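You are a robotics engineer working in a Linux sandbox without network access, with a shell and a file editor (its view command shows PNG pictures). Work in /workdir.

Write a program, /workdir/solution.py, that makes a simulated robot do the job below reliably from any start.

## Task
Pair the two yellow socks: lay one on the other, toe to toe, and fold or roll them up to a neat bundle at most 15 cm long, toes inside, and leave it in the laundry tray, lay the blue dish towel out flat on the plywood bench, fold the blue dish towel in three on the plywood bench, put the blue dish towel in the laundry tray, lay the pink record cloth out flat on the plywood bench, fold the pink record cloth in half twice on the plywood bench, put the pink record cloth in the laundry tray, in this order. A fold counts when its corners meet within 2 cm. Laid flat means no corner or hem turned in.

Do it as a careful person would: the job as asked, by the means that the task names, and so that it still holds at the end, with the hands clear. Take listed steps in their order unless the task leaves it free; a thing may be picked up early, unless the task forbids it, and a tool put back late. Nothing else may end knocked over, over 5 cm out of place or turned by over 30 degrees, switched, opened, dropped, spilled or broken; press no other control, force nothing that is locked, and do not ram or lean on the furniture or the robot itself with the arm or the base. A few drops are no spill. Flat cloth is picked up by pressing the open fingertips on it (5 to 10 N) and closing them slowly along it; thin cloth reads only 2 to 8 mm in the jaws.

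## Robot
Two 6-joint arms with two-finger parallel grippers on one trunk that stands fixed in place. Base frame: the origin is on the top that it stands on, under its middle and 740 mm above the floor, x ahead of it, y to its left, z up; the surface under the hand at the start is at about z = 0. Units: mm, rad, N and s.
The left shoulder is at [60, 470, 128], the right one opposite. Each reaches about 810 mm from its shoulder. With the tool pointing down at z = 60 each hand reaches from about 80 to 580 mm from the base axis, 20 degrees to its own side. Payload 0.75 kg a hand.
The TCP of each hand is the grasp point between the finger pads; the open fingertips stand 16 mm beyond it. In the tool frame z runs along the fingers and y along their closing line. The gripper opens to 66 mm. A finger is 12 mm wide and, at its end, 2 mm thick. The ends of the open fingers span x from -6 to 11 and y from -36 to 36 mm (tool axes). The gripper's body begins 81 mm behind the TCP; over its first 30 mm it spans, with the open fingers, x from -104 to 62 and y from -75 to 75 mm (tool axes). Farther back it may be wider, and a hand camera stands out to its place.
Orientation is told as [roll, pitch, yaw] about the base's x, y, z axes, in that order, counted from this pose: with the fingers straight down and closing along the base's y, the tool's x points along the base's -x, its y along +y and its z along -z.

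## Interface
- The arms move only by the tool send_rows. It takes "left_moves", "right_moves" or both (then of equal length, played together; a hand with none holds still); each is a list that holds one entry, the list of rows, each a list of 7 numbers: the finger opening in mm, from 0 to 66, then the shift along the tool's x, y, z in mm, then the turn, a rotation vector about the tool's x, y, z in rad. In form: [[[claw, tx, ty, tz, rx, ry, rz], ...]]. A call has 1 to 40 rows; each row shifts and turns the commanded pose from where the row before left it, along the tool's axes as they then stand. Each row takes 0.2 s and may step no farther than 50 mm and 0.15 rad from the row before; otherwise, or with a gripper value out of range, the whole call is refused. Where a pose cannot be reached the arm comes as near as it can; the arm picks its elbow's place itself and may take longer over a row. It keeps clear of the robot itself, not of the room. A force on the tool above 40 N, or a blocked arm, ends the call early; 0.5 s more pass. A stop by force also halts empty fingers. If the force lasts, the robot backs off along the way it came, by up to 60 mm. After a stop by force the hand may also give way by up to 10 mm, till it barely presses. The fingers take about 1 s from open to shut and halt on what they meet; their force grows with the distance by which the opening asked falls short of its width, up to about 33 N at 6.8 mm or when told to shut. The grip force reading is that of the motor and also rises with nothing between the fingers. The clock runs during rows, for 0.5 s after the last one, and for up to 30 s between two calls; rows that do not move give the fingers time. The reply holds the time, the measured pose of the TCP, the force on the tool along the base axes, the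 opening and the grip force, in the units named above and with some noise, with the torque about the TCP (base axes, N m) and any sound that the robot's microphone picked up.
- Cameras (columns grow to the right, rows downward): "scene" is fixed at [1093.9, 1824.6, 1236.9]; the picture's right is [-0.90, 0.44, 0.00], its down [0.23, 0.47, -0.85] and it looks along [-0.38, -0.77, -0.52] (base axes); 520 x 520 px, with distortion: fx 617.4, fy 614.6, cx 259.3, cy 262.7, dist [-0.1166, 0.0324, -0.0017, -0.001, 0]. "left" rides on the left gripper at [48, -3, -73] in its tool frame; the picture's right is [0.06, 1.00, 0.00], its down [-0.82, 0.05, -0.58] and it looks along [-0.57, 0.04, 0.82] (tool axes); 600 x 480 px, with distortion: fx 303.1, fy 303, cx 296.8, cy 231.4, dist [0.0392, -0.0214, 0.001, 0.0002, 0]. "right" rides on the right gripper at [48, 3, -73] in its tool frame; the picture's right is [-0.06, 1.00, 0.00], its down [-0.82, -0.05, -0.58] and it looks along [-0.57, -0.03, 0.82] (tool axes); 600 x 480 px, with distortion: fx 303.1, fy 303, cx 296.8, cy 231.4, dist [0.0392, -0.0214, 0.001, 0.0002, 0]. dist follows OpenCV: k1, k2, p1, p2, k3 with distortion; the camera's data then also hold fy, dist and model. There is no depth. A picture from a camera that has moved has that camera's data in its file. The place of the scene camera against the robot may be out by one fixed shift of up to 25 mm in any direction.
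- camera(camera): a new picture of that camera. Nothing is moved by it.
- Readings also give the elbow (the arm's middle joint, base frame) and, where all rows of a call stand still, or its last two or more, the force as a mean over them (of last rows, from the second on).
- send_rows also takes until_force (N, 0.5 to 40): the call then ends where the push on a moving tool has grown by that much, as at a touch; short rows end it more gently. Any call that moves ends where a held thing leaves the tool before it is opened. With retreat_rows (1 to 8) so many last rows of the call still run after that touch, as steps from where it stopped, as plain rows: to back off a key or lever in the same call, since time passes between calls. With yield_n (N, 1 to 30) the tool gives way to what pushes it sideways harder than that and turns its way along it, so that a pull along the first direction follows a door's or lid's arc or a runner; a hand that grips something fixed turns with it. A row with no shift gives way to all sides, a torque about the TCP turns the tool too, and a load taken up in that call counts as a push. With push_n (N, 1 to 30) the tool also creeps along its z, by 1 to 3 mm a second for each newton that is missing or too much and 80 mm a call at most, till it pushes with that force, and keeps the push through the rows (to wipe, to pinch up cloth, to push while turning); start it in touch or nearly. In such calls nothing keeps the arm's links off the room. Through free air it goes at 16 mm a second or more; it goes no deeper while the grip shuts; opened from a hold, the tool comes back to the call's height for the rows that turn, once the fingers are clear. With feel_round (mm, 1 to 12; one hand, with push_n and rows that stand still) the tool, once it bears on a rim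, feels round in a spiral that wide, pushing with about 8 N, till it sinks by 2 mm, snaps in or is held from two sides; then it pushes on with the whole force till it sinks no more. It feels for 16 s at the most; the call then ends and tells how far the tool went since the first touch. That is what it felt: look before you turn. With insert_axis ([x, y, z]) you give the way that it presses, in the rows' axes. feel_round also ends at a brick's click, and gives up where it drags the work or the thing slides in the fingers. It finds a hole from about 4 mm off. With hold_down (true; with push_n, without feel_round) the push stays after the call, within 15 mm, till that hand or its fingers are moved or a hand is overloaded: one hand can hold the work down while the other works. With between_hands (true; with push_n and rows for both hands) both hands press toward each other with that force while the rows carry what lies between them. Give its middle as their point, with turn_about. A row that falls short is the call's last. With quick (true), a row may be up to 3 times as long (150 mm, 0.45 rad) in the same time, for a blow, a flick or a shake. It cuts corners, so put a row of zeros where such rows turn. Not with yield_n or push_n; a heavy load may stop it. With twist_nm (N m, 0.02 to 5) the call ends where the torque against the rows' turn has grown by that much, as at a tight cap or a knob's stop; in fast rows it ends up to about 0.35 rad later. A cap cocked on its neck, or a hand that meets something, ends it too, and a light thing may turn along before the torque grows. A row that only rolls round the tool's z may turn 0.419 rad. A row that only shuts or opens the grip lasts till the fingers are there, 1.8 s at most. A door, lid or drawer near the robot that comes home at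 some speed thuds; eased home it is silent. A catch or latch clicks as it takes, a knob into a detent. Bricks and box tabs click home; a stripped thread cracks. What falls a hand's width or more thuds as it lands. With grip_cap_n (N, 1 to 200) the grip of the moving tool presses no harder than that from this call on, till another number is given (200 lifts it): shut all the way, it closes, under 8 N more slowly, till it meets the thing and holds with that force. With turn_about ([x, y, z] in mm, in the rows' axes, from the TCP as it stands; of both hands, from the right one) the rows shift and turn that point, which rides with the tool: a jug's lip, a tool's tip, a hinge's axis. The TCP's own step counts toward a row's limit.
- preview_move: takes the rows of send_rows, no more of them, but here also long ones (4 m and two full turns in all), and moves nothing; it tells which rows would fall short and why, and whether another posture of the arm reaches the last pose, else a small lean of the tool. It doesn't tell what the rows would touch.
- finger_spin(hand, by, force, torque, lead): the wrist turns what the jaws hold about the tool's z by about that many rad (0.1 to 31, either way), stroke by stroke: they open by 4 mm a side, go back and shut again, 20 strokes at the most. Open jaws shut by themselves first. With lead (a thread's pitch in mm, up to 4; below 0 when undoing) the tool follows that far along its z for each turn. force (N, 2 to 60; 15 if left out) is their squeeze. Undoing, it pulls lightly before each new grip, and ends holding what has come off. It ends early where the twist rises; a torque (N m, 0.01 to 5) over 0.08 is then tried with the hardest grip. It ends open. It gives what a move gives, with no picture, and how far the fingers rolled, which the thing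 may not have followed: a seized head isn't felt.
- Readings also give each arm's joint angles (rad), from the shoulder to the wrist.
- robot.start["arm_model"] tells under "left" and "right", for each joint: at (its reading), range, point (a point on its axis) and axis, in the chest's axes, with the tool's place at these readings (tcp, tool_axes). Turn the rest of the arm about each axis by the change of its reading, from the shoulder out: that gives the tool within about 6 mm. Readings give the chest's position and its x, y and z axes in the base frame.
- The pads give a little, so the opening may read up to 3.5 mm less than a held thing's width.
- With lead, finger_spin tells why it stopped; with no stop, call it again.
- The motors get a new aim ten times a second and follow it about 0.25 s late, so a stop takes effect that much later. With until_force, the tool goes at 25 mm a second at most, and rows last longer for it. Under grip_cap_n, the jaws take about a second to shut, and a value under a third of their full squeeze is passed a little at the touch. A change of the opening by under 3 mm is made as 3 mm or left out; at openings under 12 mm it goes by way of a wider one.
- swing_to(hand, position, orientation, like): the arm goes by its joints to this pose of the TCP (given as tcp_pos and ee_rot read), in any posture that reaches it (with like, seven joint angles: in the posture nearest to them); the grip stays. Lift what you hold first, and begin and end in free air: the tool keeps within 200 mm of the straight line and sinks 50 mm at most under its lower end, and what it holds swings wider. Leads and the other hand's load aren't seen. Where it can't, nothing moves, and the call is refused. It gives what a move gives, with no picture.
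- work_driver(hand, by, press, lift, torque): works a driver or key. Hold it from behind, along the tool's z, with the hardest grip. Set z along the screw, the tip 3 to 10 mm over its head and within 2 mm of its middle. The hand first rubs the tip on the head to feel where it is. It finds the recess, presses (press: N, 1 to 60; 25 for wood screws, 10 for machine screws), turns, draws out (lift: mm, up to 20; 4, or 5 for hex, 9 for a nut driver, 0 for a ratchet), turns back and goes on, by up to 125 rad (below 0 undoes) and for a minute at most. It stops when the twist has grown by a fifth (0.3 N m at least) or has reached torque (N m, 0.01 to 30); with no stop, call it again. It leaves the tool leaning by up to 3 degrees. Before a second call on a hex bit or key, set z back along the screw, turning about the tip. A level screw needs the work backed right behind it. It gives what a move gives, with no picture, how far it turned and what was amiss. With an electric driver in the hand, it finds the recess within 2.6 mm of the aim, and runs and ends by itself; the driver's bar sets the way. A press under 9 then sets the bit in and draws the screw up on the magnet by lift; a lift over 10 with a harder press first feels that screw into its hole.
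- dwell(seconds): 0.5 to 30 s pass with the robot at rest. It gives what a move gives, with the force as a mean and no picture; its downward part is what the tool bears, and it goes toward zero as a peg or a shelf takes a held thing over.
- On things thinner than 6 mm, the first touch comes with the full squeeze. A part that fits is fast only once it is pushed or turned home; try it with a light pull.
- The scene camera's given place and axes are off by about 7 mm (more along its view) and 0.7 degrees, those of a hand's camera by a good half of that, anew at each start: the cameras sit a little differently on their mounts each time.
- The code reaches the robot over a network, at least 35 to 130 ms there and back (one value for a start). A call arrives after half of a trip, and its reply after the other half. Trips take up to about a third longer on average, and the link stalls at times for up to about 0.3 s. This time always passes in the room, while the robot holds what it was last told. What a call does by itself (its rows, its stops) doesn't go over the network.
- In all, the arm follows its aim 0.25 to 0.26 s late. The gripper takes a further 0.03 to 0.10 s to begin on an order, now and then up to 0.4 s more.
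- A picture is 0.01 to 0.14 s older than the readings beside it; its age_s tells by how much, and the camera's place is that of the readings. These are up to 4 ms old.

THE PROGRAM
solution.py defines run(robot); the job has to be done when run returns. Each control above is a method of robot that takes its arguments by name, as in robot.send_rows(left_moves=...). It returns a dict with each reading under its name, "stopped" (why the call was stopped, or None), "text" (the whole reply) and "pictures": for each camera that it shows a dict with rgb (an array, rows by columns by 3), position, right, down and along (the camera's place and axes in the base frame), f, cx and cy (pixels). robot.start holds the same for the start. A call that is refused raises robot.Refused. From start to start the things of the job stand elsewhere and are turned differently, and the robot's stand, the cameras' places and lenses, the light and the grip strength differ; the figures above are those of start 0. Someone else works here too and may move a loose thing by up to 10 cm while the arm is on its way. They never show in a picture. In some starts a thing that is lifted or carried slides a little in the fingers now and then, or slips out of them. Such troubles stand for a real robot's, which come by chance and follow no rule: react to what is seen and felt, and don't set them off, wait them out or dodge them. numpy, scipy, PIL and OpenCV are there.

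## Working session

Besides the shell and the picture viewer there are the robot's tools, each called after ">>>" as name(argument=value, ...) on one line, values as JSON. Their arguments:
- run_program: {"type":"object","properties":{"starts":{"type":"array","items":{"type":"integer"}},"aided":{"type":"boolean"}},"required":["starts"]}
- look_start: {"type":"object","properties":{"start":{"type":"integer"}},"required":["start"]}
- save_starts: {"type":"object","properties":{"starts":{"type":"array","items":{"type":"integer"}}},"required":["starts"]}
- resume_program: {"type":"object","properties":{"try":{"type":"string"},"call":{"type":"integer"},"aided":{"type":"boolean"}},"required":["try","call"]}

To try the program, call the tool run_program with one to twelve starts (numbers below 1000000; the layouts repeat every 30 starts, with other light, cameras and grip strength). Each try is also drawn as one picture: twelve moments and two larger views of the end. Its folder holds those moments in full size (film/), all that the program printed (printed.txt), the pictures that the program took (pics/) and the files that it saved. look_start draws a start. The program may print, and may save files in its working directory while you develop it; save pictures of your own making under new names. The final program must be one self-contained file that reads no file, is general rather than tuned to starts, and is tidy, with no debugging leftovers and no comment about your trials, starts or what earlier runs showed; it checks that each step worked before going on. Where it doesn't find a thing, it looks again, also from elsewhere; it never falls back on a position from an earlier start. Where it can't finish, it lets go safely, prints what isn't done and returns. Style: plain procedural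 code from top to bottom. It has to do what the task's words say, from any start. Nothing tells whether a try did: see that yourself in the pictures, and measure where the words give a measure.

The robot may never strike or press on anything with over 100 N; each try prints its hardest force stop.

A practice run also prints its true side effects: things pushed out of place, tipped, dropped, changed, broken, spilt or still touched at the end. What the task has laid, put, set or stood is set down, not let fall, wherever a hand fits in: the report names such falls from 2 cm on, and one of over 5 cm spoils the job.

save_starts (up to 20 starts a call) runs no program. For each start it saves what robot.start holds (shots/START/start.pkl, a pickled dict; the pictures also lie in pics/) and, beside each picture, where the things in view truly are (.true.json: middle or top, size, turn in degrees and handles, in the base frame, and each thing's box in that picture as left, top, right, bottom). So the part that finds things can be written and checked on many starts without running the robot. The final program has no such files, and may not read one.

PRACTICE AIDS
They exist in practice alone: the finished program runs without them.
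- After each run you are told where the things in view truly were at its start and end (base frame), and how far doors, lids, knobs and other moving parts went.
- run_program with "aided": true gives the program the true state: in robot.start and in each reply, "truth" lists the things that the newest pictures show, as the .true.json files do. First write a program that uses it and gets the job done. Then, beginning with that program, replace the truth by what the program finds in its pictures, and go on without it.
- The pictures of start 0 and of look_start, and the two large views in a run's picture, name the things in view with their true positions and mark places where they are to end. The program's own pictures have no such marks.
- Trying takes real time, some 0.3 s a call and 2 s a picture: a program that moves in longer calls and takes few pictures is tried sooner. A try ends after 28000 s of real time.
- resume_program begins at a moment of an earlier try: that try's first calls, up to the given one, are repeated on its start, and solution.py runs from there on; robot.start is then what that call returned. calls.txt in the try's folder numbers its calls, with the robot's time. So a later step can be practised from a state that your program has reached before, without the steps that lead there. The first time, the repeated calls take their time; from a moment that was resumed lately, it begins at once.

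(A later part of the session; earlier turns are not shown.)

```bash
cd /workdir; ls; ls runs; cat dev/a_arm.py
```

```text
dev
pics
runs
shots
show0.py
show1.py
solution.py
start0
003_start0
004_start0
005_start0
006_start1
006_start10
006_start3
006_start5
006_start7
006_start9
007_start1
007_start10
007_start3
007_start5
007_start7
007_start9
008_start1
008_start10
008_start3
008_start5
008_start7
008_start9
import numpy as np
import cv2
from scipy import ndimage
from scipy.spatial.transform import Rotation

# ---------------------------------------------------------------- the arms

HANDS = ('left', 'right')
SIDE = {'left': 1.0, 'right': -1.0}
UPPER_ARM, ELBOW_BEND, FOREARM, HAND = 305.94, 0.1974, 300.0, 199.7
DOWN = np.diag([-1.0, 1.0, -1.0])
TIP = np.array([3.0, 0.0, 16.0])
OPEN = 66.0

S = {}


class GiveUp(Exception):
    """A step cannot be finished."""


def vec(*values):
    return np.array(values, float)


def norm(v):
    return float(np.linalg.norm(v))


def unit(v):
    return np.asarray(v, float) / (norm(v) + 1e-9)


def heading(angle):
    return vec(np.cos(angle), np.sin(angle))


def angle_of(v):
    return float(np.arctan2(v[1], v[0]))


def across(v):
    return vec(-v[1], v[0])


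def cross(a, b):
    return a[..., 0] * b[..., 1] - a[..., 1] * b[..., 0]


def wrap(angle):
    return (angle + np.pi) % (2 * np.pi) - np.pi


def rot_z(a):
    c, s = np.cos(a), np.sin(a)
    return np.array([[c, -s, 0], [s, c, 0], [0, 0, 1.0]])


def rot_y(a):
    c, s = np.cos(a), np.sin(a)
    return np.array([[c, 0, s], [0, 1.0, 0], [-s, 0, c]])


def rot_vec(v):
    return cv2.Rodrigues(np.asarray(v, float))[0]


def forward(hand, q):
    """Place and axes of the TCP for six joint angles."""
    turn = rot_z(q[0])
    fore = turn @ rot_y(q[1] + q[2])
    axes = fore @ rot_z(q[3]) @ rot_y(q[4]) @ rot_z(q[5])
    upper = (turn @ rot_y(q[1] + ELBOW_BEND))[:, 2]
    return S['shoulder'][hand] + UPPER_ARM * upper + FOREARM * fore[:, 2] + HAND * axes[:, 2], axes


def inverse(hand, tcp, axes):
    """Joint angles for a TCP pose, or None where the wrist is out of reach."""
    w = tcp - HAND * axes[:, 2] - S['shoulder'][hand]
    d = norm(w)
    if not 100 < d < UPPER_ARM + FOREARM - 2:
        return None
    turn, slope = np.arctan2(w[1], w[0]), np.arctan2(np.hypot(w[0], w[1]), w[2])
    lift = slope - np.arccos((UPPER_ARM ** 2 + d * d - FOREARM ** 2) / (2 * UPPER_ARM * d)) - ELBOW_BEND
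    fore = slope + np.arccos((FOREARM ** 2 + d * d - UPPER_ARM ** 2) / (2 * FOREARM * d))
    m = (rot_z(turn) @ rot_y(fore)).T @ axes
    return vec(turn, lift, fore - lift, np.arctan2(m[1, 2], m[0, 2]),
               np.arccos(np.clip(m[2, 2], -1, 1)), np.arctan2(m[2, 1], -m[2, 0]))


def joint_readings(hand):
    q = np.array(S['last'][hand + '_joint angles'], float)[[0, 1, 3, 4, 5, 6]]
    q[[0, 3, 5]] *= -SIDE[hand]
    return q


def read_pose(hand):
    last = S['last']
    return vec(*last[hand + '_tcp_pos']), Rotation.from_euler('xyz', last[hand + '_ee_rot']).as_matrix() @ DOWN


# A pose is [x, y, z, yaw, lean x, lean y]: where the fingertips are, which way the hand's camera
# faces, and how far (rad) the fingers tilt from straight down toward +x and +y.

def pose(xy, z, yaw, lean=(0, 0)):
    return vec(xy[0], xy[1], z, yaw, lean[0], lean[1])


def raised(p, z):
    return pose(p, z, p[3], p[4:])


def frame_of(p):
    axes = rot_vec([p[5], -p[4], 0]) @ rot_z(p[3]) @ DOWN
    return p[:3] - axes @ TIP, axes


def pose_of(hand, tcp, axes):
    z = axes[:, 2]
    lean = unit(z[:2]) * np.arccos(np.clip(-z[2], -1, 1))
    level = rot_vec([lean[1], -lean[0], 0]).T @ axes
    tip = tcp + axes @ TIP
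    out = bearing(hand, tip)
    return pose(tip, tip[2], out + wrap(angle_of(-level[:, 0]) - out), lean)


def bearing(hand, xy):
    """The direction from a hand's shoulder to a place."""
    return angle_of(np.asarray(xy[:2]) - S['shoulder'][hand][:2])


def distance(hand, xy):
    return norm(np.asarray(xy[:2]) - S['shoulder'][hand][:2])


def motor_angles(hand, p):
    """What the motors must read for the fingertips to be truly at a pose; None if they cannot."""
    q = inverse(hand, *frame_of(p))
    if q is None:
        return None
    q = q - S['error'][hand][:6]
    fits = -1.7 < q[1] < 1.2 and 0.45 < q[2] < 3.0 and abs(q[3]) < 1.6 and 0.15 < q[4] < 2.16 and abs(q[5]) < 3.02
    return q if fits else None


def within_reach(hand, p, way=None, most=1.5):
    """The pose with as little further lean (along `way`, else outward) as brings it in reach, or None."""
    way = heading(bearing(hand, p)) if way is None else way
    for extra in np.arange(0, most, 0.03):
        trial = p + np.r_[0, 0, 0, 0, way * extra]
        if motor_angles(hand, trial) is not None:
            return trial
    return None


def where(hand):
    """The true pose of the fingertips, from the motors and the calibration."""
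    return pose_of(hand, *forward(hand, joint_readings(hand) + S['error'][hand][:6]))


def rows_between(hand, start, end, count):
    """Motor poses of `count` rows along a straight line."""
    frames = []
    for k in range(1, count + 1):
        p = within_reach(hand, start + (end - start) * k / count)
        if p is None:
            raise GiveUp('the %s hand cannot reach %s' % (hand, np.round(end[:3])))
        frames.append(forward(hand, motor_angles(hand, p)))
    return frames


def steps_of(origin, frames):
    steps = []
    for tcp, axes in frames:
        steps.append(np.r_[origin[1].T @ (tcp - origin[0]), cv2.Rodrigues(origin[1].T @ axes)[0].ravel()])
        origin = tcp, axes
    return steps


def move(*legs):
    """Plays legs one after the other; returns False if the robot stopped on the way.

    A leg is a dict: under a hand's name its next pose, 'grip' the openings by hand,
    'speed' in mm/s and 'rows' the least number of rows.
    """
    hands = [h for h in HANDS if any(h in leg or h in leg.get('grip', {}) for leg in legs)]
    quick = any(leg.get('speed', 0) > 245 for leg in legs)
    longest, widest = (148, 0.44) if quick else (49, 0.147)
    rows = {h: [] for h in hands}
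    aim, sent, grip = dict(S['aim']), dict(S['sent']), dict(S['grip'])
    for leg in legs:
        goal = {h: leg.get(h, aim[h]) for h in hands}
        way = max(norm(goal[h][:3] - aim[h][:3]) for h in hands)
        turn = max(norm(goal[h][3:] - aim[h][3:]) for h in hands)
        count = int(max(leg.get('rows', 1), np.ceil(way / (0.2 * leg.get('speed', 230))), np.ceil(turn / widest)))
        for count in range(count, 6 * count + 12):
            frames = {h: rows_between(h, aim[h], goal[h], count) if h in leg else [sent[h]] * count for h in hands}
            steps = {h: steps_of(sent[h], frames[h]) for h in hands}
            if all(norm(s[:3]) < longest and norm(s[3:]) < widest for h in hands for s in steps[h]):
                break
        for h in hands:
            opening = leg.get('grip', {}).get(h, grip[h])
            widths = np.linspace(grip[h], opening, count + 1)[1:]
            rows[h] += [[float(w)] + [float(v) for v in s] for w, s in zip(widths, steps[h])]
            aim[h], sent[h], grip[h] = goal[h], frames[h][-1], opening
    for first in range(0, len(rows[hands[0]]), 40):
        part = {h + '_moves': [rows[h][first:first + 40]] for h in hands}
        S['last'] = S['robot'].send_rows(**part, **({'quick': True} if quick else {}))
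        trace_move(hands, sent, len(rows[hands[0]]))  #DEV
        if S['last']['stopped'] or 'out of reach' in S['last']['text']:
            for h in hands:
                take_stock(h)
            return False
    S['aim'], S['sent'], S['grip'] = aim, sent, grip
    for h in hands:
        if aim[h][2] > 40 and norm(read_pose(h)[0] - sent[h][0]) > 16:
            S['sent'][h] = read_pose(h)
    return True


def take_stock(hand):
    """Starts the bookkeeping of commands anew from the readings."""
    S['aim'][hand], S['sent'][hand] = where(hand), read_pose(hand)
    opening = S['last'][hand + '_opening']
    S['grip'][hand] = 0.0 if S['last'][hand + '_gripper_force'] > 10 else float(np.clip(opening, 0, OPEN))


def begin(robot):
    S.clear()
    S.update(robot=robot, last=robot.start, aim={}, sent={}, grip={}, error={h: np.zeros(12) for h in HANDS})
    chest = vec(*robot.start['chest position'])
    S['shoulder'] = {h: chest + robot.start['arm_model'][h]['point'][1] for h in HANDS}
    for hand in HANDS:
        take_stock(hand)
```

```bash
cd /workdir; cat dev/b_cam.py dev/z_dev.py dev/x_common.py dev/x2.py dev/build.py dev/mont.py | cut -c1-220
```

```text
# ---------------------------------------------------------------- the hand cameras

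FINGER_CORNERS = np.array([[8.1, -33.5, 16], [8.1, 33.5, 16]])
FINGER_OUTLINES = [[[0, 212], [200, 150], [212, 210], [100, 480], [0, 480]],
                   [[600, 212], [380, 150], [368, 210], [465, 480], [600, 480]]]


def snap(hand):
    """A picture from a hand, with the joint angles and the camera's mount."""
    data = S['robot'].camera(camera=hand)
    trace_snap(hand, data)  #DEV
    data = data['pictures'][hand]
    tcp, axes = read_pose(hand)
    return dict(hand=hand, rgb=np.array(data['rgb']), q=inverse(hand, tcp, axes),
                lens=np.array([[data['f'], 0, data['cx']], [0, data['fy'], data['cy']], [0, 0, 1]]),
                dist=np.array(data['dist'], float), seat=axes.T @ (vec(*data['position']) - tcp),
                facing=axes.T @ np.array([data['right'], data['down'], data['along']], float).T)


def camera_pose(pic, error=None):
    """True place and axes of a picture's camera. The error: six joint offsets, mount shift, mount turn."""
    error = S['error'][pic['hand']] if error is None else error
    tcp, axes = forward(pic['hand'], pic['q'] + error[:6])
    return tcp + axes @ (pic['seat'] + error[6:9]), axes @ rot_vec(error[9:]) @ pic['facing']


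def rays(pic, pixels):
    flat = cv2.undistortPoints(np.asarray(pixels, float).reshape(-1, 1, 2), pic['lens'], pic['dist'])[:, 0]
    flat = np.c_[flat, np.ones(len(flat))]
    return flat / np.linalg.norm(flat, axis=1)[:, None]


def project(pic, points):
    """Pixels of points in the base frame; far outside the picture for points that are not in view."""
    place, axes = camera_pose(pic)
    local = (np.asarray(points, np.float32) - place.astype(np.float32)) @ axes.astype(np.float32)
    depth = np.maximum(local[..., 2], 1)
    x, y = local[..., 0] / depth, local[..., 1] / depth
    k1, k2, p1, p2, k3 = (float(v) for v in pic['dist'])
    r = np.minimum(x * x + y * y, 2.5)
    gain = 1 + r * (k1 + r * (k2 + r * k3))
    u = (x * gain + 2 * p1 * x * y + p2 * (r + 2 * x * x)) * float(pic['lens'][0, 0]) + float(pic['lens'][0, 2])
    v = (y * gain + 2 * p2 * x * y + p1 * (r + 2 * y * y)) * float(pic['lens'][1, 1]) + float(pic['lens'][1, 2])
    return np.where(r < 2.5, u, -99).astype(np.float32), np.where(r < 2.5, v, -99).astype(np.float32)


def find_fingers(pics):
    """The corners of the open fingertips, and the pixels that the fingers leave free."""
    grey = np.sort([cv2.GaussianBlur(cv2.cvtColor(p['rgb'], cv2.COLOR_RGB2GRAY), (0, 0), 0.7) for p in pics], 0)[-2]
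    free = np.full(grey.shape, 255, np.uint8)
    corners = []
    for sign, left, outline in ((1, 140, FINGER_OUTLINES[0]), (-1, 350, FINGER_OUTLINES[1])):
        window = grey[140:240, left:left + 100]
        y, x = np.nonzero(window < cv2.threshold(window, 0, 255, cv2.THRESH_OTSU)[0])
        best = np.argsort(sign * x - 1.5 * y)[-3:]
        corners.append([x[best].mean() + left, y[best].mean() + 140])
        cv2.fillPoly(free, [np.array(outline)], 0)
    return np.array(corners), free


def matched_rays(pics):
    """Pairs of rays to the same feature, for every two pictures."""
    sift = cv2.SIFT_create(1000, contrastThreshold=0.02)
    found = []
    for pic in pics:
        grey = (255 * (cv2.cvtColor(pic['rgb'], cv2.COLOR_RGB2GRAY) / 255) ** 0.6).astype(np.uint8)
        keys, marks = sift.detectAndCompute(cv2.GaussianBlur(grey, (0, 0), 0.6), S['free'][pic['hand']])
        found.append((rays(pic, [k.pt for k in keys]), np.sqrt(marks / marks.sum(1)[:, None])) if len(keys) > 9 else None)
    pairs = []
    for i, a in enumerate(found):
        for j, b in enumerate(found[:i]):
            if a is None or b is None:
                continue
            likeness = a[1] @ b[1].T
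            best = likeness.argmax(1)
            top = 1 - np.partition(likeness, -2, axis=1)[:, -2:]
            good = np.nonzero((top[:, 1] < 0.6 * top[:, 0]) & (likeness.argmax(0)[best] == np.arange(len(best))))[0]
            if len(good) >= 5:
                good = good[::1 + len(good) // 50]
                pairs.append((i, j, a[0][good], b[0][best[good]]))
    return pairs


def calibrate(pics):
    """Finds the joint offsets and camera mounts under which the pictures agree with each other."""
    corners = {}
    S['free'] = {}
    for hand in HANDS:
        corners[hand], S['free'][hand] = find_fingers([p for p in pics if p['hand'] == hand])
    pairs = matched_rays(pics)
    spread = np.r_[np.tile([0.01, 0.005, 0.005, 0.035, 0.03, 0.045] + [4] * 3 + [0.005] * 3, 2), [0.004] * 6 * len(pics)]
    x = np.zeros(len(spread))
    for sweep in range(12):
        scale = max(0.7, 12 * 0.65 ** sweep)
        normal, slope = np.diag(1 / spread ** 2), x / spread ** 2
        cameras, chains = [], []
        for i, pic in enumerate(pics):
            first, own = 12 * HANDS.index(pic['hand']), slice(24 + 6 * i, 30 + 6 * i)
            error = x[first:first + 12] + np.r_[x[own], np.zeros(6)]
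            place, axes = camera_pose(pic, error)
            chain = np.zeros((6, len(x)))
            for k, nudge in enumerate(np.eye(12) * 1e-5):
                moved, turned = camera_pose(pic, error + nudge)
                chain[:, first + k] = np.r_[moved - place, (turned @ axes.T)[[2, 0, 1], [1, 2, 0]]] / 1e-5
            chain[:, own] = chain[:, first:first + 6]
            cameras.append((place, axes))
            chains.append(chain)
        for i, j, a, b in pairs:
            a, b, base = a @ cameras[i][1].T, b @ cameras[j][1].T, cameras[j][0] - cameras[i][0]
            way = unit(base)
            na, nb = np.cross(way, a), np.cross(b, way)
            size = np.sqrt((na * na + nb * nb).sum(1) + 1e-9)[:, None] / pics[i]['lens'][0, 0]
            skew = np.cross(a, b) / size
            miss = skew @ way
            shift = (skew - miss[:, None] * way) / norm(base)
            part = np.c_[-shift, np.cross(a, nb) / size, shift, np.cross(b, na) / size]
            weight = 1 / (scale * (1 + (miss / scale) ** 2)) ** 2
            chain = np.vstack([chains[i], chains[j]])
            normal += chain.T @ (part.T @ (part * weight[:, None])) @ chain
            slope += chain.T @ (part.T @ (weight * miss))
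        for n, hand in enumerate(HANDS):
            pic, mount = next(p for p in pics if p['hand'] == hand), slice(12 * n + 6, 12 * n + 12)
            miss = finger_miss(pic, corners[hand], x[mount])
            part = np.array([finger_miss(pic, corners[hand], x[mount] + d) - miss for d in np.eye(6) * 1e-5]).T / 1e-5
            normal[mount, mount] += part.T @ part
            slope[mount] += part.T @ miss
        x -= np.linalg.solve(normal, slope)
    for n, hand in enumerate(HANDS):
        S['error'][hand] = x[12 * n:12 * n + 12]
        S['aim'][hand] = where(hand)


def finger_miss(pic, corners, mount):
    seen = rays(pic, corners)
    due = (FINGER_CORNERS - pic['seat'] - mount[:3]) @ rot_vec(mount[3:]) @ pic['facing']
    return (due[:, :2] / due[:, 2:] - seen[:, :2] / seen[:, 2:]).ravel() * 200


import time, pickle
np.set_printoptions(precision=2, suppress=True, linewidth=200)
D = dict(n=0, t=time.time(), f=open('log.txt', 'w'), pics=[], truth={})
def log(*a):
    print(*a, file=D['f'], flush=True)
KNOWN=('time_s','left_','right_','chest','left joints','right joints')
def trace_move(hands, sent, n):
    r = S['last']; D['n'] += 1
    log(f"[{D['n']}] rows={n} t={r['time_s']} real={time.time()-D['t']:.0f} {r['stopped'] or ''}", *[l for l in r['text'].split('\n') if not l.startswith(KNOWN)],
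        *[f"| {h[0]} {where(h)[:3].round(0)} {where(h)[3:]} lag{(read_pose(h)[0]-sent[h][0]).round(0)} Fz={r[h+'_contact_force'][2]} op={r[h+'_opening']}/{r[h+'_gripper_force']}" for h in hands])
    keep_truth(r)
def keep_truth(r):
    for t in r.get('truth') or []:
        D['truth'].setdefault(t['name'], [])
    seen = {}
    for t in r.get('truth') or []: seen.setdefault(t['name'], []).append(t)
    D['truth'].update(seen)
def trace_snap(hand, r):
    D['n'] += 1; keep_truth(r); log(f"[{D['n']}] cam {hand}")
def truth(name, k=0):
    return [v for n, v in D['truth'].items() if name in n][0][k]
def tlog(name):
    for n, v in D['truth'].items():
        if name in n:
            for t in v: log('    TRUE', n, 'c', t['centre'], 'own', t['own_corners'], 'open', t['lies_open'], 'top', t['top_z'])
def keep(tag, pics):
    D['pics'].append(1)
    with open(f"v{len(D['pics']):03d}_{tag}.pkl", 'wb') as f:
        pickle.dump(dict(pics=[dict(p, rgb=cv2.imencode('.png', p['rgb'])[1]) for p in pics], truth=dict(D['truth']), n=D['n'],
                     S={k: v for k, v in S.items() if k not in ('robot', 'last', 'free')}), f)

def use_ref(robot):
    s, e = REF[round(float(robot.start['pictures']['scene']['position'][0]), 1)]
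    S['error'] = dict(left=np.array(e[:12]), right=np.array(e[12:]))
    for h in HANDS: take_stock(h)
    keep_truth(robot.start)
    return s
def mirrored(h, q):
    return pose_of(h, *forward(h, np.array(q) * ([-1, 1, 1, -1, 1, -1] if h == 'left' else 1)))
def overview(tag, name):
    move({**{h: raised(S['aim'][h], max(120, S['aim'][h][2])) for h in HANDS}, 'speed': 400}, {**{h: mirrored(h, (0.85, 0.0, 0.9, 0, 2.1, 0.5)) for h in HANDS}, 'grip': dict(left=66, right=66), 'speed': 500}, {'rows': 1}
    pics = [snap(h) for h in HANDS]; keep(tag, pics); tlog(name)
    return pics
def at(h, xy, yaw, z=0):
    p = pose(xy, z, bearing(h, xy) + wrap(yaw - bearing(h, xy)))
    way = heading(yaw) * np.sign(heading(yaw) @ heading(bearing(h, xy)))
    r = within_reach(h, p, way, 0.9)
    return r if r is not None else within_reach(h, p)
def pinch(T, op=30, depth=15, rows=1, z=0):
    move({**{h: raised(p, 90) for h, p in T.items()}, 'grip': {h: op for h in T}, 'speed': 450}, {**{h: raised(p, 30 + z) for h, p in T.items()}, 'speed': 300})
    move({**{h: raised(p, z - depth) for h, p in T.items()}, 'speed': 100}, {'rows': 1})
    move({'grip': {h: 0 for h in T}, 'rows': rows})
def release(hands, op=30):
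    move({'grip': {h: op for h in hands}}, {**{h: raised(S['aim'][h], 80) for h in hands}, 'speed': 150})
import traceback
def run(robot):
    try: main(robot)
    except Exception: log(traceback.format_exc()); print('crashed, see log')
def corners(name): return np.array(truth(name)['own_corners'])
def xy(t): return vec(*t[:2])
def pinch2(T, op=60, depth=10, rows=6, push=None, cap=None):
    move({**{h: raised(p, 90) for h, p in T.items()}, 'grip': {h: op for h in T}, 'speed': 450}, {**{h: raised(p, 20) for h, p in T.items()}, 'speed': 300})
    A = {h: p - np.r_[(where(h) - raised(p, 20))[:2], 0, 0, 0, 0] for h, p in T.items()}
    move({**{h: raised(p, -depth) for h, p in A.items()}, 'speed': 100}, {'rows': 1})
    t = S['last']['time_s']; p0 = {h: where(h)[:3] for h in T}; f = {h: S['last'][h + '_contact_force'][2] for h in T}
    move({'grip': {h: 0 for h in T}, 'rows': rows})
    info = {h: f"err={(p0[h][:2]-T[h][:2]).round(0)} z={p0[h][2]:.0f} F={f[h]} slide={(where(h)[:2]-p0[h][:2]).round(0)} op={S['last'][h+'_opening']}/{S['last'][h+'_gripper_force']} dt={S['last']['time_s']-t:.1f}" for h 
    good = move({**{h: raised(p, 60) for h, p in T.items()}, 'speed': 100})
    for h in T: info[h] += f" -> {S['last'][h+'_opening']}/{S['last'][h+'_gripper_force']} {'' if good else 'STOP'}"
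    return info

def main(robot):
    begin(robot); s = use_ref(robot)
    k = [1, 5, 7, 9, 10, 3].index(s)
    flat = max(D['truth']['yellow sock'], key=lambda t: t['lies_open'])
    P = np.array([flat['own_corners'][0][:2], np.mean(flat['own_corners'][2:], 0)[:2]]); p = P[P[:, 1].argmax()]; p = p + 25 * unit(xy(flat['neck']) - p)
    log('RES sock', pinch2({'left': at('left', p, bearing('left', p))}, op=50))
    move({'left': pose((470, 450), 300, 0)}, {'left': pose((470, 450), 60, 0)}, {'grip': dict(left=66)}, {'left': pose((350, 300), 300, -0.5)})
    V = [(60, 20, 0, 10, 6), (60, 25, 1.57, 10, 6), (45, 15, 0, 6, 6), (60, 35, 0, 10, 1), (45, 20, 1.57, 6, 1), (66, 35, 0, 6, 10)]
    for n in range(6):
        op, inset, turn, depth, rows = V[(k + n) % 6]
        A = corners('blue')[2, :2]; d = unit(xy(truth('blue')['centre']) - A); A = A + inset * d
        yaw = angle_of(d) + 1.57 + turn; yaw = bearing('right', A) + wrap(2 * (yaw - bearing('right', A))) / 2
        i = pinch2({'right': at('right', A, yaw)}, op, depth, rows); snap('right')
        good = corners('blue')[2, 2] > 25
        log('RES heap', V[(k + n) % 6], good, i)
        if good: break
        release(['right'], 60)
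    move({'right': pose((560, -260), 480, 0.8)}, {'right': pose((560, -200), 440, 0.8)}, {'right': pose((380, 20), 120, 0.8)}, {'right': pose((290, 130), 10, 0.8)})
    release(['right'])
    overview('dragged', 'blue')
    for it in range(3):
        C = corners('blue')[:, :2]; mid = xy(truth('blue')['centre'])
        ids = sorted([2, 3], key=lambda i: -C[i][1]); T = {}
        op, inset, turn, depth, rows = V[(k + it) % 6]
        for h, i in zip(HANDS, ids):
            d = unit(mid - C[i]); p = C[i] + inset * d
            yaw = angle_of(d) + 1.57 + turn; T[h] = at(h, p, bearing(h, p) + wrap(2 * (yaw - bearing(h, p))) / 2)
        info = pinch2(T, op, depth, rows); snap('left'); snap('right')
        good = corners('blue')[ids, 2] > 25
        log('RES two', V[(k + it) % 6], good, info)
        if good.all():
            w = 138 - inset * 0.8; Y = {h: -0.6 * SIDE[h] for h in HANDS}
            move({h: pose((480, 20 + SIDE[h] * w), 410, Y[h]) for h in HANDS}, {h: pose((570, 20 + SIDE[h] * w), 400, Y[h]) for h in HANDS})
            robot.camera(camera='scene'); tlog('blue')
            move({h: pose((550, 20 + SIDE[h] * w), 300, Y[h]) for h in HANDS}, {h: pose((300, 20 + SIDE[h] * w), 50, Y[h]) for h in HANDS}, {h: pose((200, 20 + SIDE[h] * w), 12, Y[h]) for h in HANDS})
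        else: move({h: raised(T[h], 12) for h in HANDS})
        release(HANDS, 50)
        overview('laid', 'blue')
import sys,pickle,numpy as np,glob
parts=sys.argv[1:]
src=''.join(open(f'/workdir/dev/{p}.py').read() for p in parts)
ref={}
for f in glob.glob('/workdir/dev/ref*.pkl'):
    s=f.split('ref')[1][:-4]; k=pickle.load(open(f'/workdir/shots/{s}/start.pkl','rb'))['pictures']['scene']['position'][0]
    ref[round(float(k),1)]=(int(s),np.round(pickle.load(open(f,'rb')),4).tolist())
open('/workdir/solution.py','w').write(src+f'\nREF={ref!r}\n')
import sys,glob,cv2,numpy as np
d=sys.argv[1]; lo=int(sys.argv[2]) if len(sys.argv)>2 else 1; hi=int(sys.argv[3]) if len(sys.argv)>3 else 9999
sc=float(sys.argv[4]) if len(sys.argv)>4 else 0.8
fs=[f for f in sorted(glob.glob(d+'/pics/*.png')) if lo<=int(f.split('/')[-1].split('_')[0])<=hi]
a=[]
for f in fs:
    im=cv2.imread(f); c=np.zeros((480,600,3),np.uint8); im=im[:480]; c[:,:im.shape[1]]=im
    cv2.putText(c,f.split('/')[-1][:-4],(5,470),0,0.9,(0,255,0),2); a.append(cv2.resize(c,None,fx=sc,fy=sc,interpolation=cv2.INTER_AREA))
k=min(len(a),int(1900//(600*sc)))
while len(a)%k: a.append(a[0]*0)
cv2.imwrite('pics/v.png',np.vstack([np.hstack(a[i:i+k]) for i in range(0,len(a),k)]))
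```

```bash
cd /workdir; for s in 1 5 7 9 10 3; do echo == $s; grep -E "RES|Traceback|Error|GiveUp" runs/008_start$s/log.txt | cut -c1-220; done
```

```text
== 1
RES sock {'left': 'err=[ 4. -3.] z=2 F=19.6 slide=[ 0. -2.] op=5.5/5.4 dt=7.0 -> 4.6/3.7 '}
RES heap (60, 20, 0, 10, 6) True {'right': 'err=[ 4. -0.] z=0 F=14.4 slide=[ 4. -6.] op=2.9/9.9 dt=7.8 -> 2.9/10.1 '}
RES two (60, 20, 0, 10, 6) [ True False] {'left': 'err=[ 4. -4.] z=2 F=14.3 slide=[ 0. -1.] op=6.4/12.9 dt=8.1 -> 3.5/31.2 ', 'right': 'err=[0. 1.] z=7 F=2.6 slide=[-1. -1.] op=0.0/24.1 dt=8.1 -> 0.0/24.2 '}
RES two (60, 25, 1.57, 10, 6) [ True False] {'left': 'err=[ 4. -3.] z=1 F=15.8 slide=[-6. -7.] op=9.3/6.4 dt=3.4 -> 8.7/0.5 ', 'right': 'err=[ 0. -2.] z=5 F=1.4 slide=[-0. -0.] op=10.4/0.1 dt=3.4 -> 10.4/0.1 '}
RES two (45, 15, 0, 6, 6) [False False] {'left': 'err=[10.  5.] z=2 F=18.5 slide=[-0. -1.] op=9.0/22.5 dt=7.8 -> 3.5/6.2 STOP', 'right': 'err=[ 4. -8.] z=-2 F=20.3 slide=[ 1. -1.] op=0.0/13.6 dt=7.8 -> 0.0/14.3 STOP'}
== 5
RES sock {'left': 'err=[ 5. -1.] z=1 F=16.5 slide=[ 0. -2.] op=4.9/6.0 dt=7.2 -> 4.6/5.2 '}
RES heap (60, 25, 1.57, 10, 6) True {'right': 'err=[ 2. -0.] z=-1 F=12.3 slide=[0. 3.] op=2.7/21.8 dt=2.4 -> 2.7/21.7 '}
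RES two (60, 25, 1.57, 10, 6) [False False] {'left': 'err=[ 4. -2.] z=7 F=4.3 slide=[-3. -0.] op=0.0/0.5 dt=7.5 -> 0.0/0.2 ', 'right': 'err=[1. 1.] z=6 F=2.7 slide=[-1. -1.] op=0.0/15.6 dt=7.5 -> 0.0/15.7 '}
RES two (45, 15, 0, 6, 6) [ True False] {'left': 'err=[1. 0.] z=7 F=1.9 slide=[-0.  1.] op=1.5/22.3 dt=2.8 -> 1.5/21.8 ', 'right': 'err=[0. 1.] z=11 F=2.4 slide=[-0. -1.] op=0.0/17.4 dt=2.8 -> 0.0/17.6 '}
RES two (60, 35, 0, 10, 1) [ True False] {'left': 'err=[ 0. -1.] z=7 F=2.4 slide=[-0.  0.] op=1.5/22.1 dt=1.6 -> 1.5/21.7 ', 'right': 'err=[-1.  2.] z=7 F=2.8 slide=[1. 0.] op=0.0/17.1 dt=1.6 -> 0.0/17.1 '}
== 7
RES sock {'left': 'err=[ 2. -2.] z=-1 F=12.0 slide=[-2. -5.] op=3.2/33.5 dt=2.9 -> 3.2/33.1 '}
RES heap (45, 15, 0, 6, 6) True {'right': 'err=[3. 1.] z=2 F=13.5 slide=[ 6. -9.] op=6.8/3.5 dt=11.6 -> 2.4/32.7 '}
RES two (45, 15, 0, 6, 6) [False False] {'left': 'err=[ 2. -0.] z=1 F=13.5 slide=[-0. -1.] op=28.2/1.8 dt=1.9 -> 27.7/0.0 ', 'right': 'err=[1. 3.] z=17 F=2.8 slide=[-1. -2.] op=27.5/0.0 dt=1.9 -> 27.5/0.2 '}
RES two (60, 35, 0, 10, 1) [ True  True] {'left': 'err=[ 3. -4.] z=0 F=14.0 slide=[ 3. -1.] op=6.3/12.1 dt=5.6 -> 6.1/11.6 ', 'right': 'err=[2. 2.] z=4 F=7.8 slide=[-6.  7.] op=7.5/30.1 dt=5.6 -> 5.6/24.6 '}
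Traceback (most recent call last):
== 9
RES sock {'left': 'err=[ 4. -2.] z=1 F=19.9 slide=[3. 1.] op=6.9/2.7 dt=7.6 -> 3.6/19.6 '}
RES heap (60, 35, 0, 10, 1) True {'right': 'err=[2. 0.] z=-1 F=10.5 slide=[ 6. -9.] op=2.5/20.6 dt=4.3 -> 2.3/19.3 '}
RES two (60, 35, 0, 10, 1) [ True  True] {'left': 'err=[1. 0.] z=1 F=21.5 slide=[ 0. -2.] op=2.6/20.6 dt=2.7 -> 2.5/20.1 ', 'right': 'err=[2. 2.] z=6 F=7.3 slide=[-0. -1.] op=3.4/20.6 dt=2.7 -> 3.2/19.9 '}
RES two (45, 20, 1.57, 6, 1) [False False] {'left': 'err=[ 1. -3.] z=10 F=2.7 slide=[-0.  1.] op=0.0/14.8 dt=1.5 -> 0.0/14.9 ', 'right': 'err=[-1.  2.] z=9 F=2.0 slide=[-1. -1.] op=0.0/16.0 dt=1.5 -> 0.0/15.8 '}
RES two (66, 35, 0, 6, 10) [ True  True] {'left': 'err=[-1.  1.] z=5 F=4.3 slide=[-1.  1.] op=12.3/19.6 dt=4.7 -> 4.1/19.7 ', 'right': 'err=[15. -7.] z=6 F=2.0 slide=[-3.  0.] op=2.6/20.4 dt=4.7 -> 2.5/20.0 '}
== 10
RES sock {'left': 'err=[ 1. -1.] z=-3 F=9.9 slide=[1. 1.] op=3.9/16.9 dt=3.0 -> 3.9/17.0 '}
RES heap (45, 20, 1.57, 6, 1) True {'right': 'err=[5. 1.] z=4 F=11.7 slide=[1. 2.] op=2.1/24.3 dt=1.5 -> 1.8/24.5 '}
RES two (45, 20, 1.57, 6, 1) [False  True] {'left': 'err=[ 2. -0.] z=14 F=2.1 slide=[-0. -0.] op=0.0/18.4 dt=1.6 -> 0.0/18.0 ', 'right': 'err=[ 5. -1.] z=6 F=6.7 slide=[-1. -1.] op=0.0/18.6 dt=1.6 -> 0.0/19.6 '}
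RES two (66, 35, 0, 6, 10) [False False] {'left': 'err=[ 2. -1.] z=17 F=2.9 slide=[-1.  2.] op=0.0/18.7 dt=4.7 -> 0.0/18.7 ', 'right': 'err=[ 5. -1.] z=4 F=6.9 slide=[-3. -1.] op=2.3/24.1 dt=4.7 -> 2.3/23.3 '}
RES two (60, 20, 0, 10, 6) [False  True] {'left': 'err=[ 2. -2.] z=9 F=1.8 slide=[1. 2.] op=0.0/16.4 dt=7.7 -> 0.0/16.8 ', 'right': 'err=[6. 1.] z=6 F=3.5 slide=[-5.  5.] op=2.9/8.6 dt=7.7 -> 2.6/7.9 '}
== 3
RES sock {'left': 'err=[-0. -1.] z=-5 F=9.4 slide=[1. 3.] op=3.8/28.0 dt=3.0 -> 3.8/28.1 '}
RES heap (66, 35, 0, 6, 10) True {'right': 'err=[2. 2.] z=-1 F=6.3 slide=[ 1. -2.] op=1.7/27.1 dt=5.3 -> 1.7/27.9 '}
RES two (66, 35, 0, 6, 10) [False False] {'left': 'err=[ 2. -0.] z=9 F=2.8 slide=[-1.  0.] op=0.0/21.0 dt=3.6 -> 0.0/20.8 ', 'right': 'err=[2. 0.] z=12 F=2.8 slide=[-0. -0.] op=0.0/21.5 dt=3.6 -> 0.0/22.2 '}
RES two (60, 20, 0, 10, 6) [ True False] {'left': 'err=[ 1. -2.] z=-4 F=7.2 slide=[ 1. -0.] op=2.3/28.3 dt=7.5 -> 2.1/27.9 ', 'right': 'err=[3. 1.] z=9 F=2.2 slide=[-0. -1.] op=0.0/14.1 dt=7.5 -> 0.0/14.1 '}
RES two (60, 25, 1.57, 10, 6) [False False] {'left': 'err=[21. 12.] z=-4 F=16.0 slide=[1. 2.] op=48.1/0.7 dt=1.5 -> 48.1/0.1 ', 'right': 'err=[15. -6.] z=6 F=4.4 slide=[-2.  1.] op=49.8/0.1 dt=1.5 -> 49.8/0.0 '}
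Traceback (most recent call last):
```

```bash
cd /workdir; grep -v TRUE runs/008_start5/log.txt | cut -c1-260 | sed -n 1,60p
```

```text
[1] rows=7 t=1.9 real=5  | l [442. 159.  23.] [-0.69  0.    0.  ] lag[2. 2. 3.] Fz=1.7 op=50.5/0.0
[2] rows=3 t=3.1 real=11  | l [445. 155.   1.] [-0.7   0.02 -0.01] lag[ 7.  1. 12.] Fz=16.5 op=50.5/0.0
[3] rows=6 t=10.3 real=75  | l [445. 154.   2.] [-0.69  0.02 -0.01] lag[ 7. -0. 12.] Fz=13.5 op=4.9/6.0
[4] rows=4 t=11.6 real=85  | l [437. 159.  43.] [-0.69 -0.03  0.03] lag[ -3.   3. -16.] Fz=-2.7 op=4.6/5.2
RES sock {'left': 'err=[ 5. -1.] z=1 F=16.5 slide=[ 0. -2.] op=4.9/6.0 dt=7.2 -> 4.6/5.2 '}
[5] rows=24 t=17.9 real=110  | l [349. 307. 303.] [-0.5   0.01 -0.01] lag[-1.  7.  3.] Fz=-2.8 op=66.1/0.1
[6] rows=7 t=19.9 real=114  | r [ 484. -202.   26.] [ 2.02  0.01 -0.  ] lag[4. 1. 6.] Fz=2.9 op=58.9/0.0
[7] rows=3 t=21.0 real=117  | r [ 481. -203.   -1.] [2.02 0.02 0.  ] lag[ 6.  0. 10.] Fz=12.3 op=58.1/0.0
[8] rows=6 t=23.4 real=126  | r [ 481. -200.   -0.] [2.03 0.03 0.01] lag[ 7.  3. 11.] Fz=11.1 op=2.7/21.8
[9] rows=4 t=24.8 real=132  | r [ 477. -204.   45.] [ 2.03 -0.02 -0.02] lag[ -2.  -0. -14.] Fz=-3.1 op=2.7/21.7
[10] cam right
RES heap (60, 25, 1.57, 10, 6) True {'right': 'err=[ 2. -0.] z=-1 F=12.3 slide=[0. 3.] op=2.7/21.8 dt=2.4 -> 2.7/21.7 '}
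[11] rows=31 t=31.6 real=160  | r [292. 127.   9.] [0.81 0.11 0.24] lag[ 2. -3. -1.] Fz=4.1 op=2.7/22.1
[12] rows=4 t=34.6 real=173  | r [293. 127.  55.] [0.8  0.12 0.27] lag[  3.  -3. -24.] Fz=-0.3 op=29.6/0.1
[13] rows=7 t=36.6 real=175  | l [266. 234. 410.] [-0.36  0.11 -0.13] lag[-7.  7. 10.] Fz=-6.0 op=66.1/0.0 | r [ 271. -228.  400.] [0.35 0.09 0.13] lag[-1. -2. -1.] Fz=-2.7 op=65.7/0.1
[14] cam left
[15] cam right
[16] rows=6 t=38.5 real=181  | l [325. 125.  35.] [-1.19  0.03 -0.03] lag[ 5. -3. 16.] Fz=2.0 op=61.6/0.2 | r [306. -69.  35.] [0.48 0.01 0.03] lag[-0.  4. 15.] Fz=2.7 op=59.7/0.1
[17] rows=3 t=39.7 real=183  | l [323. 127.   7.] [-1.19  0.03 -0.03] lag[ 9. -5. 17.] Fz=4.3 op=61.6/0.2 | r [306. -73.   6.] [0.49 0.01 0.03] lag[ 0.  6. 16.] Fz=2.7 op=59.7/0.1
[18] rows=6 t=47.2 real=203  | l [320. 127.   4.] [-1.2   0.03 -0.03] lag[ 6. -5. 14.] Fz=5.0 op=0.0/0.5 | r [305. -74.   4.] [0.49 0.01 0.03] lag[-0.  5. 14.] Fz=0.9 op=0.0/15.6
[19] rows=4 t=48.6 real=208  | l [321. 130.  61.] [-1.19  0.01  0.  ] lag[1. 1. 1.] Fz=-3.0 op=0.0/0.2 | r [304. -76.  60.] [ 0.49 -0.01  0.  ] lag[-2. -2. -0.] Fz=-3.7 op=0.0/15.7
[20] cam left
[21] cam right
RES two (60, 25, 1.57, 10, 6) [False False] {'left': 'err=[ 4. -2.] z=7 F=4.3 slide=[-3. -0.] op=0.0/0.5 dt=7.5 -> 0.0/0.2 ', 'right': 'err=[1. 1.] z=6 F=2.7 slide=[-1. -1.] op=0.0/15.6 dt=7.5 -> 0.0/15.7 '}
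[22] rows=2 t=49.7 real=211  | l [323. 126.  28.] [-1.2   0.03 -0.02] lag[ 4. -3. 16.] Fz=2.3 op=0.0/0.0 | r [307. -70.  29.] [0.49 0.01 0.03] lag[ 1.  3. 17.] Fz=1.4 op=0.0/15.5
[23] rows=4 t=51.9 real=215  | l [321. 129.  82.] [-1.19  0.01  0.  ] lag[1. 1. 2.] Fz=-4.0 op=50.2/0.1 | r [303. -76.  79.] [ 0.49 -0.01  0.  ] lag[-2. -2. -1.] Fz=-4.3 op=50.2/0.1
[24] rows=6 t=53.6 real=217  | l [267. 232. 403.] [-0.36  0.11 -0.12] lag[-5.  6.  2.] Fz=-4.2 op=66.1/0.0 | r [ 270. -231.  407.] [0.35 0.1  0.13] lag[-2. -5.  6.] Fz=-4.4 op=65.7/0.1
[25] cam left
[26] cam right
[27] rows=6 t=55.5 real=223  | l [343. 142.  34.] [ 0.27  0.03 -0.03] lag[ 5. -4. 14.] Fz=2.1 op=44.5/0.0 | r [292. -66.  39.] [1.94 0.01 0.03] lag[ 1.  1. 18.] Fz=2.2 op=45.6/0.0
[28] rows=3 t=56.7 real=224  | l [338. 148.   7.] [ 0.27  0.03 -0.03] lag[ 6. -4. 14.] Fz=1.9 op=44.5/0.1 | r [291. -67.  11.] [1.94 0.01 0.03] lag[ 1.  3. 17.] Fz=2.4 op=45.6/0.1
[29] rows=6 t=59.5 real=231  | l [338. 148.   5.] [ 0.27  0.03 -0.02] lag[ 5. -4. 11.] Fz=1.5 op=1.5/22.3 | r [291. -68.  10.] [1.94 0.01 0.03] lag[ 0.  3. 16.] Fz=1.1 op=0.0/17.4
[30] rows=4 t=60.8 real=236  | l [337. 149.  60.] [ 0.27  0.01 -0.  ] lag[-0.  1.  1.] Fz=-4.0 op=1.5/21.8 | r [289. -71.  60.] [ 1.95 -0.    0.  ] lag[-2. -2. -0.] Fz=-3.7 op=0.0/17.6
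[31] cam left
[32] cam right
RES two (45, 15, 0, 6, 6) [ True False] {'left': 'err=[1. 0.] z=7 F=1.9 slide=[-0.  1.] op=1.5/22.3 dt=2.8 -> 1.5/21.8 ', 'right': 'err=[0. 1.] z=11 F=2.4 slide=[-0. -1.] op=0.0/17.4 dt=2.8 -> 0.0/17.6 '}
[33] rows=2 t=62.0 real=243  | l [342. 143.  28.] [ 0.27  0.03 -0.03] lag[ 4. -3. 16.] Fz=3.0 op=1.5/22.0 | r [292. -65.  29.] [1.94 0.01 0.03] lag[ 1.  3. 17.] Fz=2.4 op=0.0/17.3
[34] rows=4 t=63.9 real=248  | l [337. 150.  80.] [0.27 0.01 0.  ] lag[-1.  2.  0.] Fz=-2.4 op=49.8/0.1 | r [290. -70.  80.] [ 1.95 -0.    0.  ] lag[-2. -2. -0.] Fz=-3.7 op=50.2/0.0
[35] rows=6 t=65.7 real=250  | l [265. 234. 409.] [-0.35  0.12 -0.13] lag[-8.  8.  9.] Fz=-7.1 op=66.1/0.1 | r [ 272. -232.  405.] [0.35 0.09 0.13] lag[-1. -6.  4.] Fz=-3.8 op=66.1/0.2
[36] cam left
[37] cam right
[38] rows=6 t=67.6 real=256  | l [358. 114.  37.] [ 0.26  0.03 -0.02] lag[ 8. -4. 18.] Fz=1.9 op=61.6/0.0 | r [308. -50.  37.] [1.87 0.01 0.03] lag[-1.  4. 16.] Fz=1.4 op=61.6/0.1
[39] rows=3 t=68.7 real=258  | l [349. 118.   7.] [ 0.25  0.03 -0.03] lag[ 8. -4. 17.] Fz=2.4 op=61.6/0.0 | r [308. -53.   7.] [1.87 0.01 0.03] lag[-1.  6. 17.] Fz=2.8 op=61.6/0.0
[40] rows=1 t=70.3 real=262  | l [349. 118.   5.] [ 0.26  0.03 -0.02] lag[ 7. -4. 15.] Fz=1.5 op=1.5/22.1 | r [308. -53.   4.] [1.88 0.01 0.03] lag[-1.  5. 14.] Fz=1.8 op=0.0/17.1
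[41] rows=4 t=71.7 real=267  | l [350. 118.  58.] [0.26 0.01 0.  ] lag[ 1. -0. -1.] Fz=-4.1 op=1.5/21.7 | r [306. -56.  60.] [ 1.88 -0.    0.  ] lag[-2. -2. -0.] Fz=-3.6 op=0.0/17.1
[42] cam left
[43] cam right
RES two (60, 35, 0, 10, 1) [ True False] {'left': 'err=[ 0. -1.] z=7 F=2.4 slide=[-0.  0.] op=1.5/22.1 dt=1.6 -> 1.5/21.7 ', 'right': 'err=[-1.  2.] z=7 F=2.8 slide=[1. 0.] op=0.0/17.1 dt=1.6 -> 0.0/17.1 '}
[44] rows=2 t=72.8 real=274  | l [354. 113.  28.] [ 0.25  0.03 -0.03] lag[ 5. -4. 16.] Fz=3.1 op=1.5/21.3 | r [310. -50.  30.] [1.88 0.01 0.03] lag[ 1.  3. 18.] Fz=2.9 op=0.0/17.2
[45] rows=4 t=74.8 real=277  | l [350. 120.  79.] [0.26 0.   0.  ] lag[ 1.  1. -0.] Fz=-3.2 op=49.8/0.1 | r [307. -56.  78.] [ 1.87 -0.01 -0.  ] lag[-2. -1. -1.] Fz=-3.6 op=50.2/0.1
[46] rows=6 t=76.5 real=279  | l [266. 229. 404.] [-0.35  0.11 -0.12] lag[-7.  3.  3.] Fz=-3.7 op=65.4/0.0 | r [ 272. -231.  410.] [0.36 0.09 0.13] lag[-1. -5.  9.] Fz=-4.0 op=65.7/0.0
[47] cam left
[48] cam right
```

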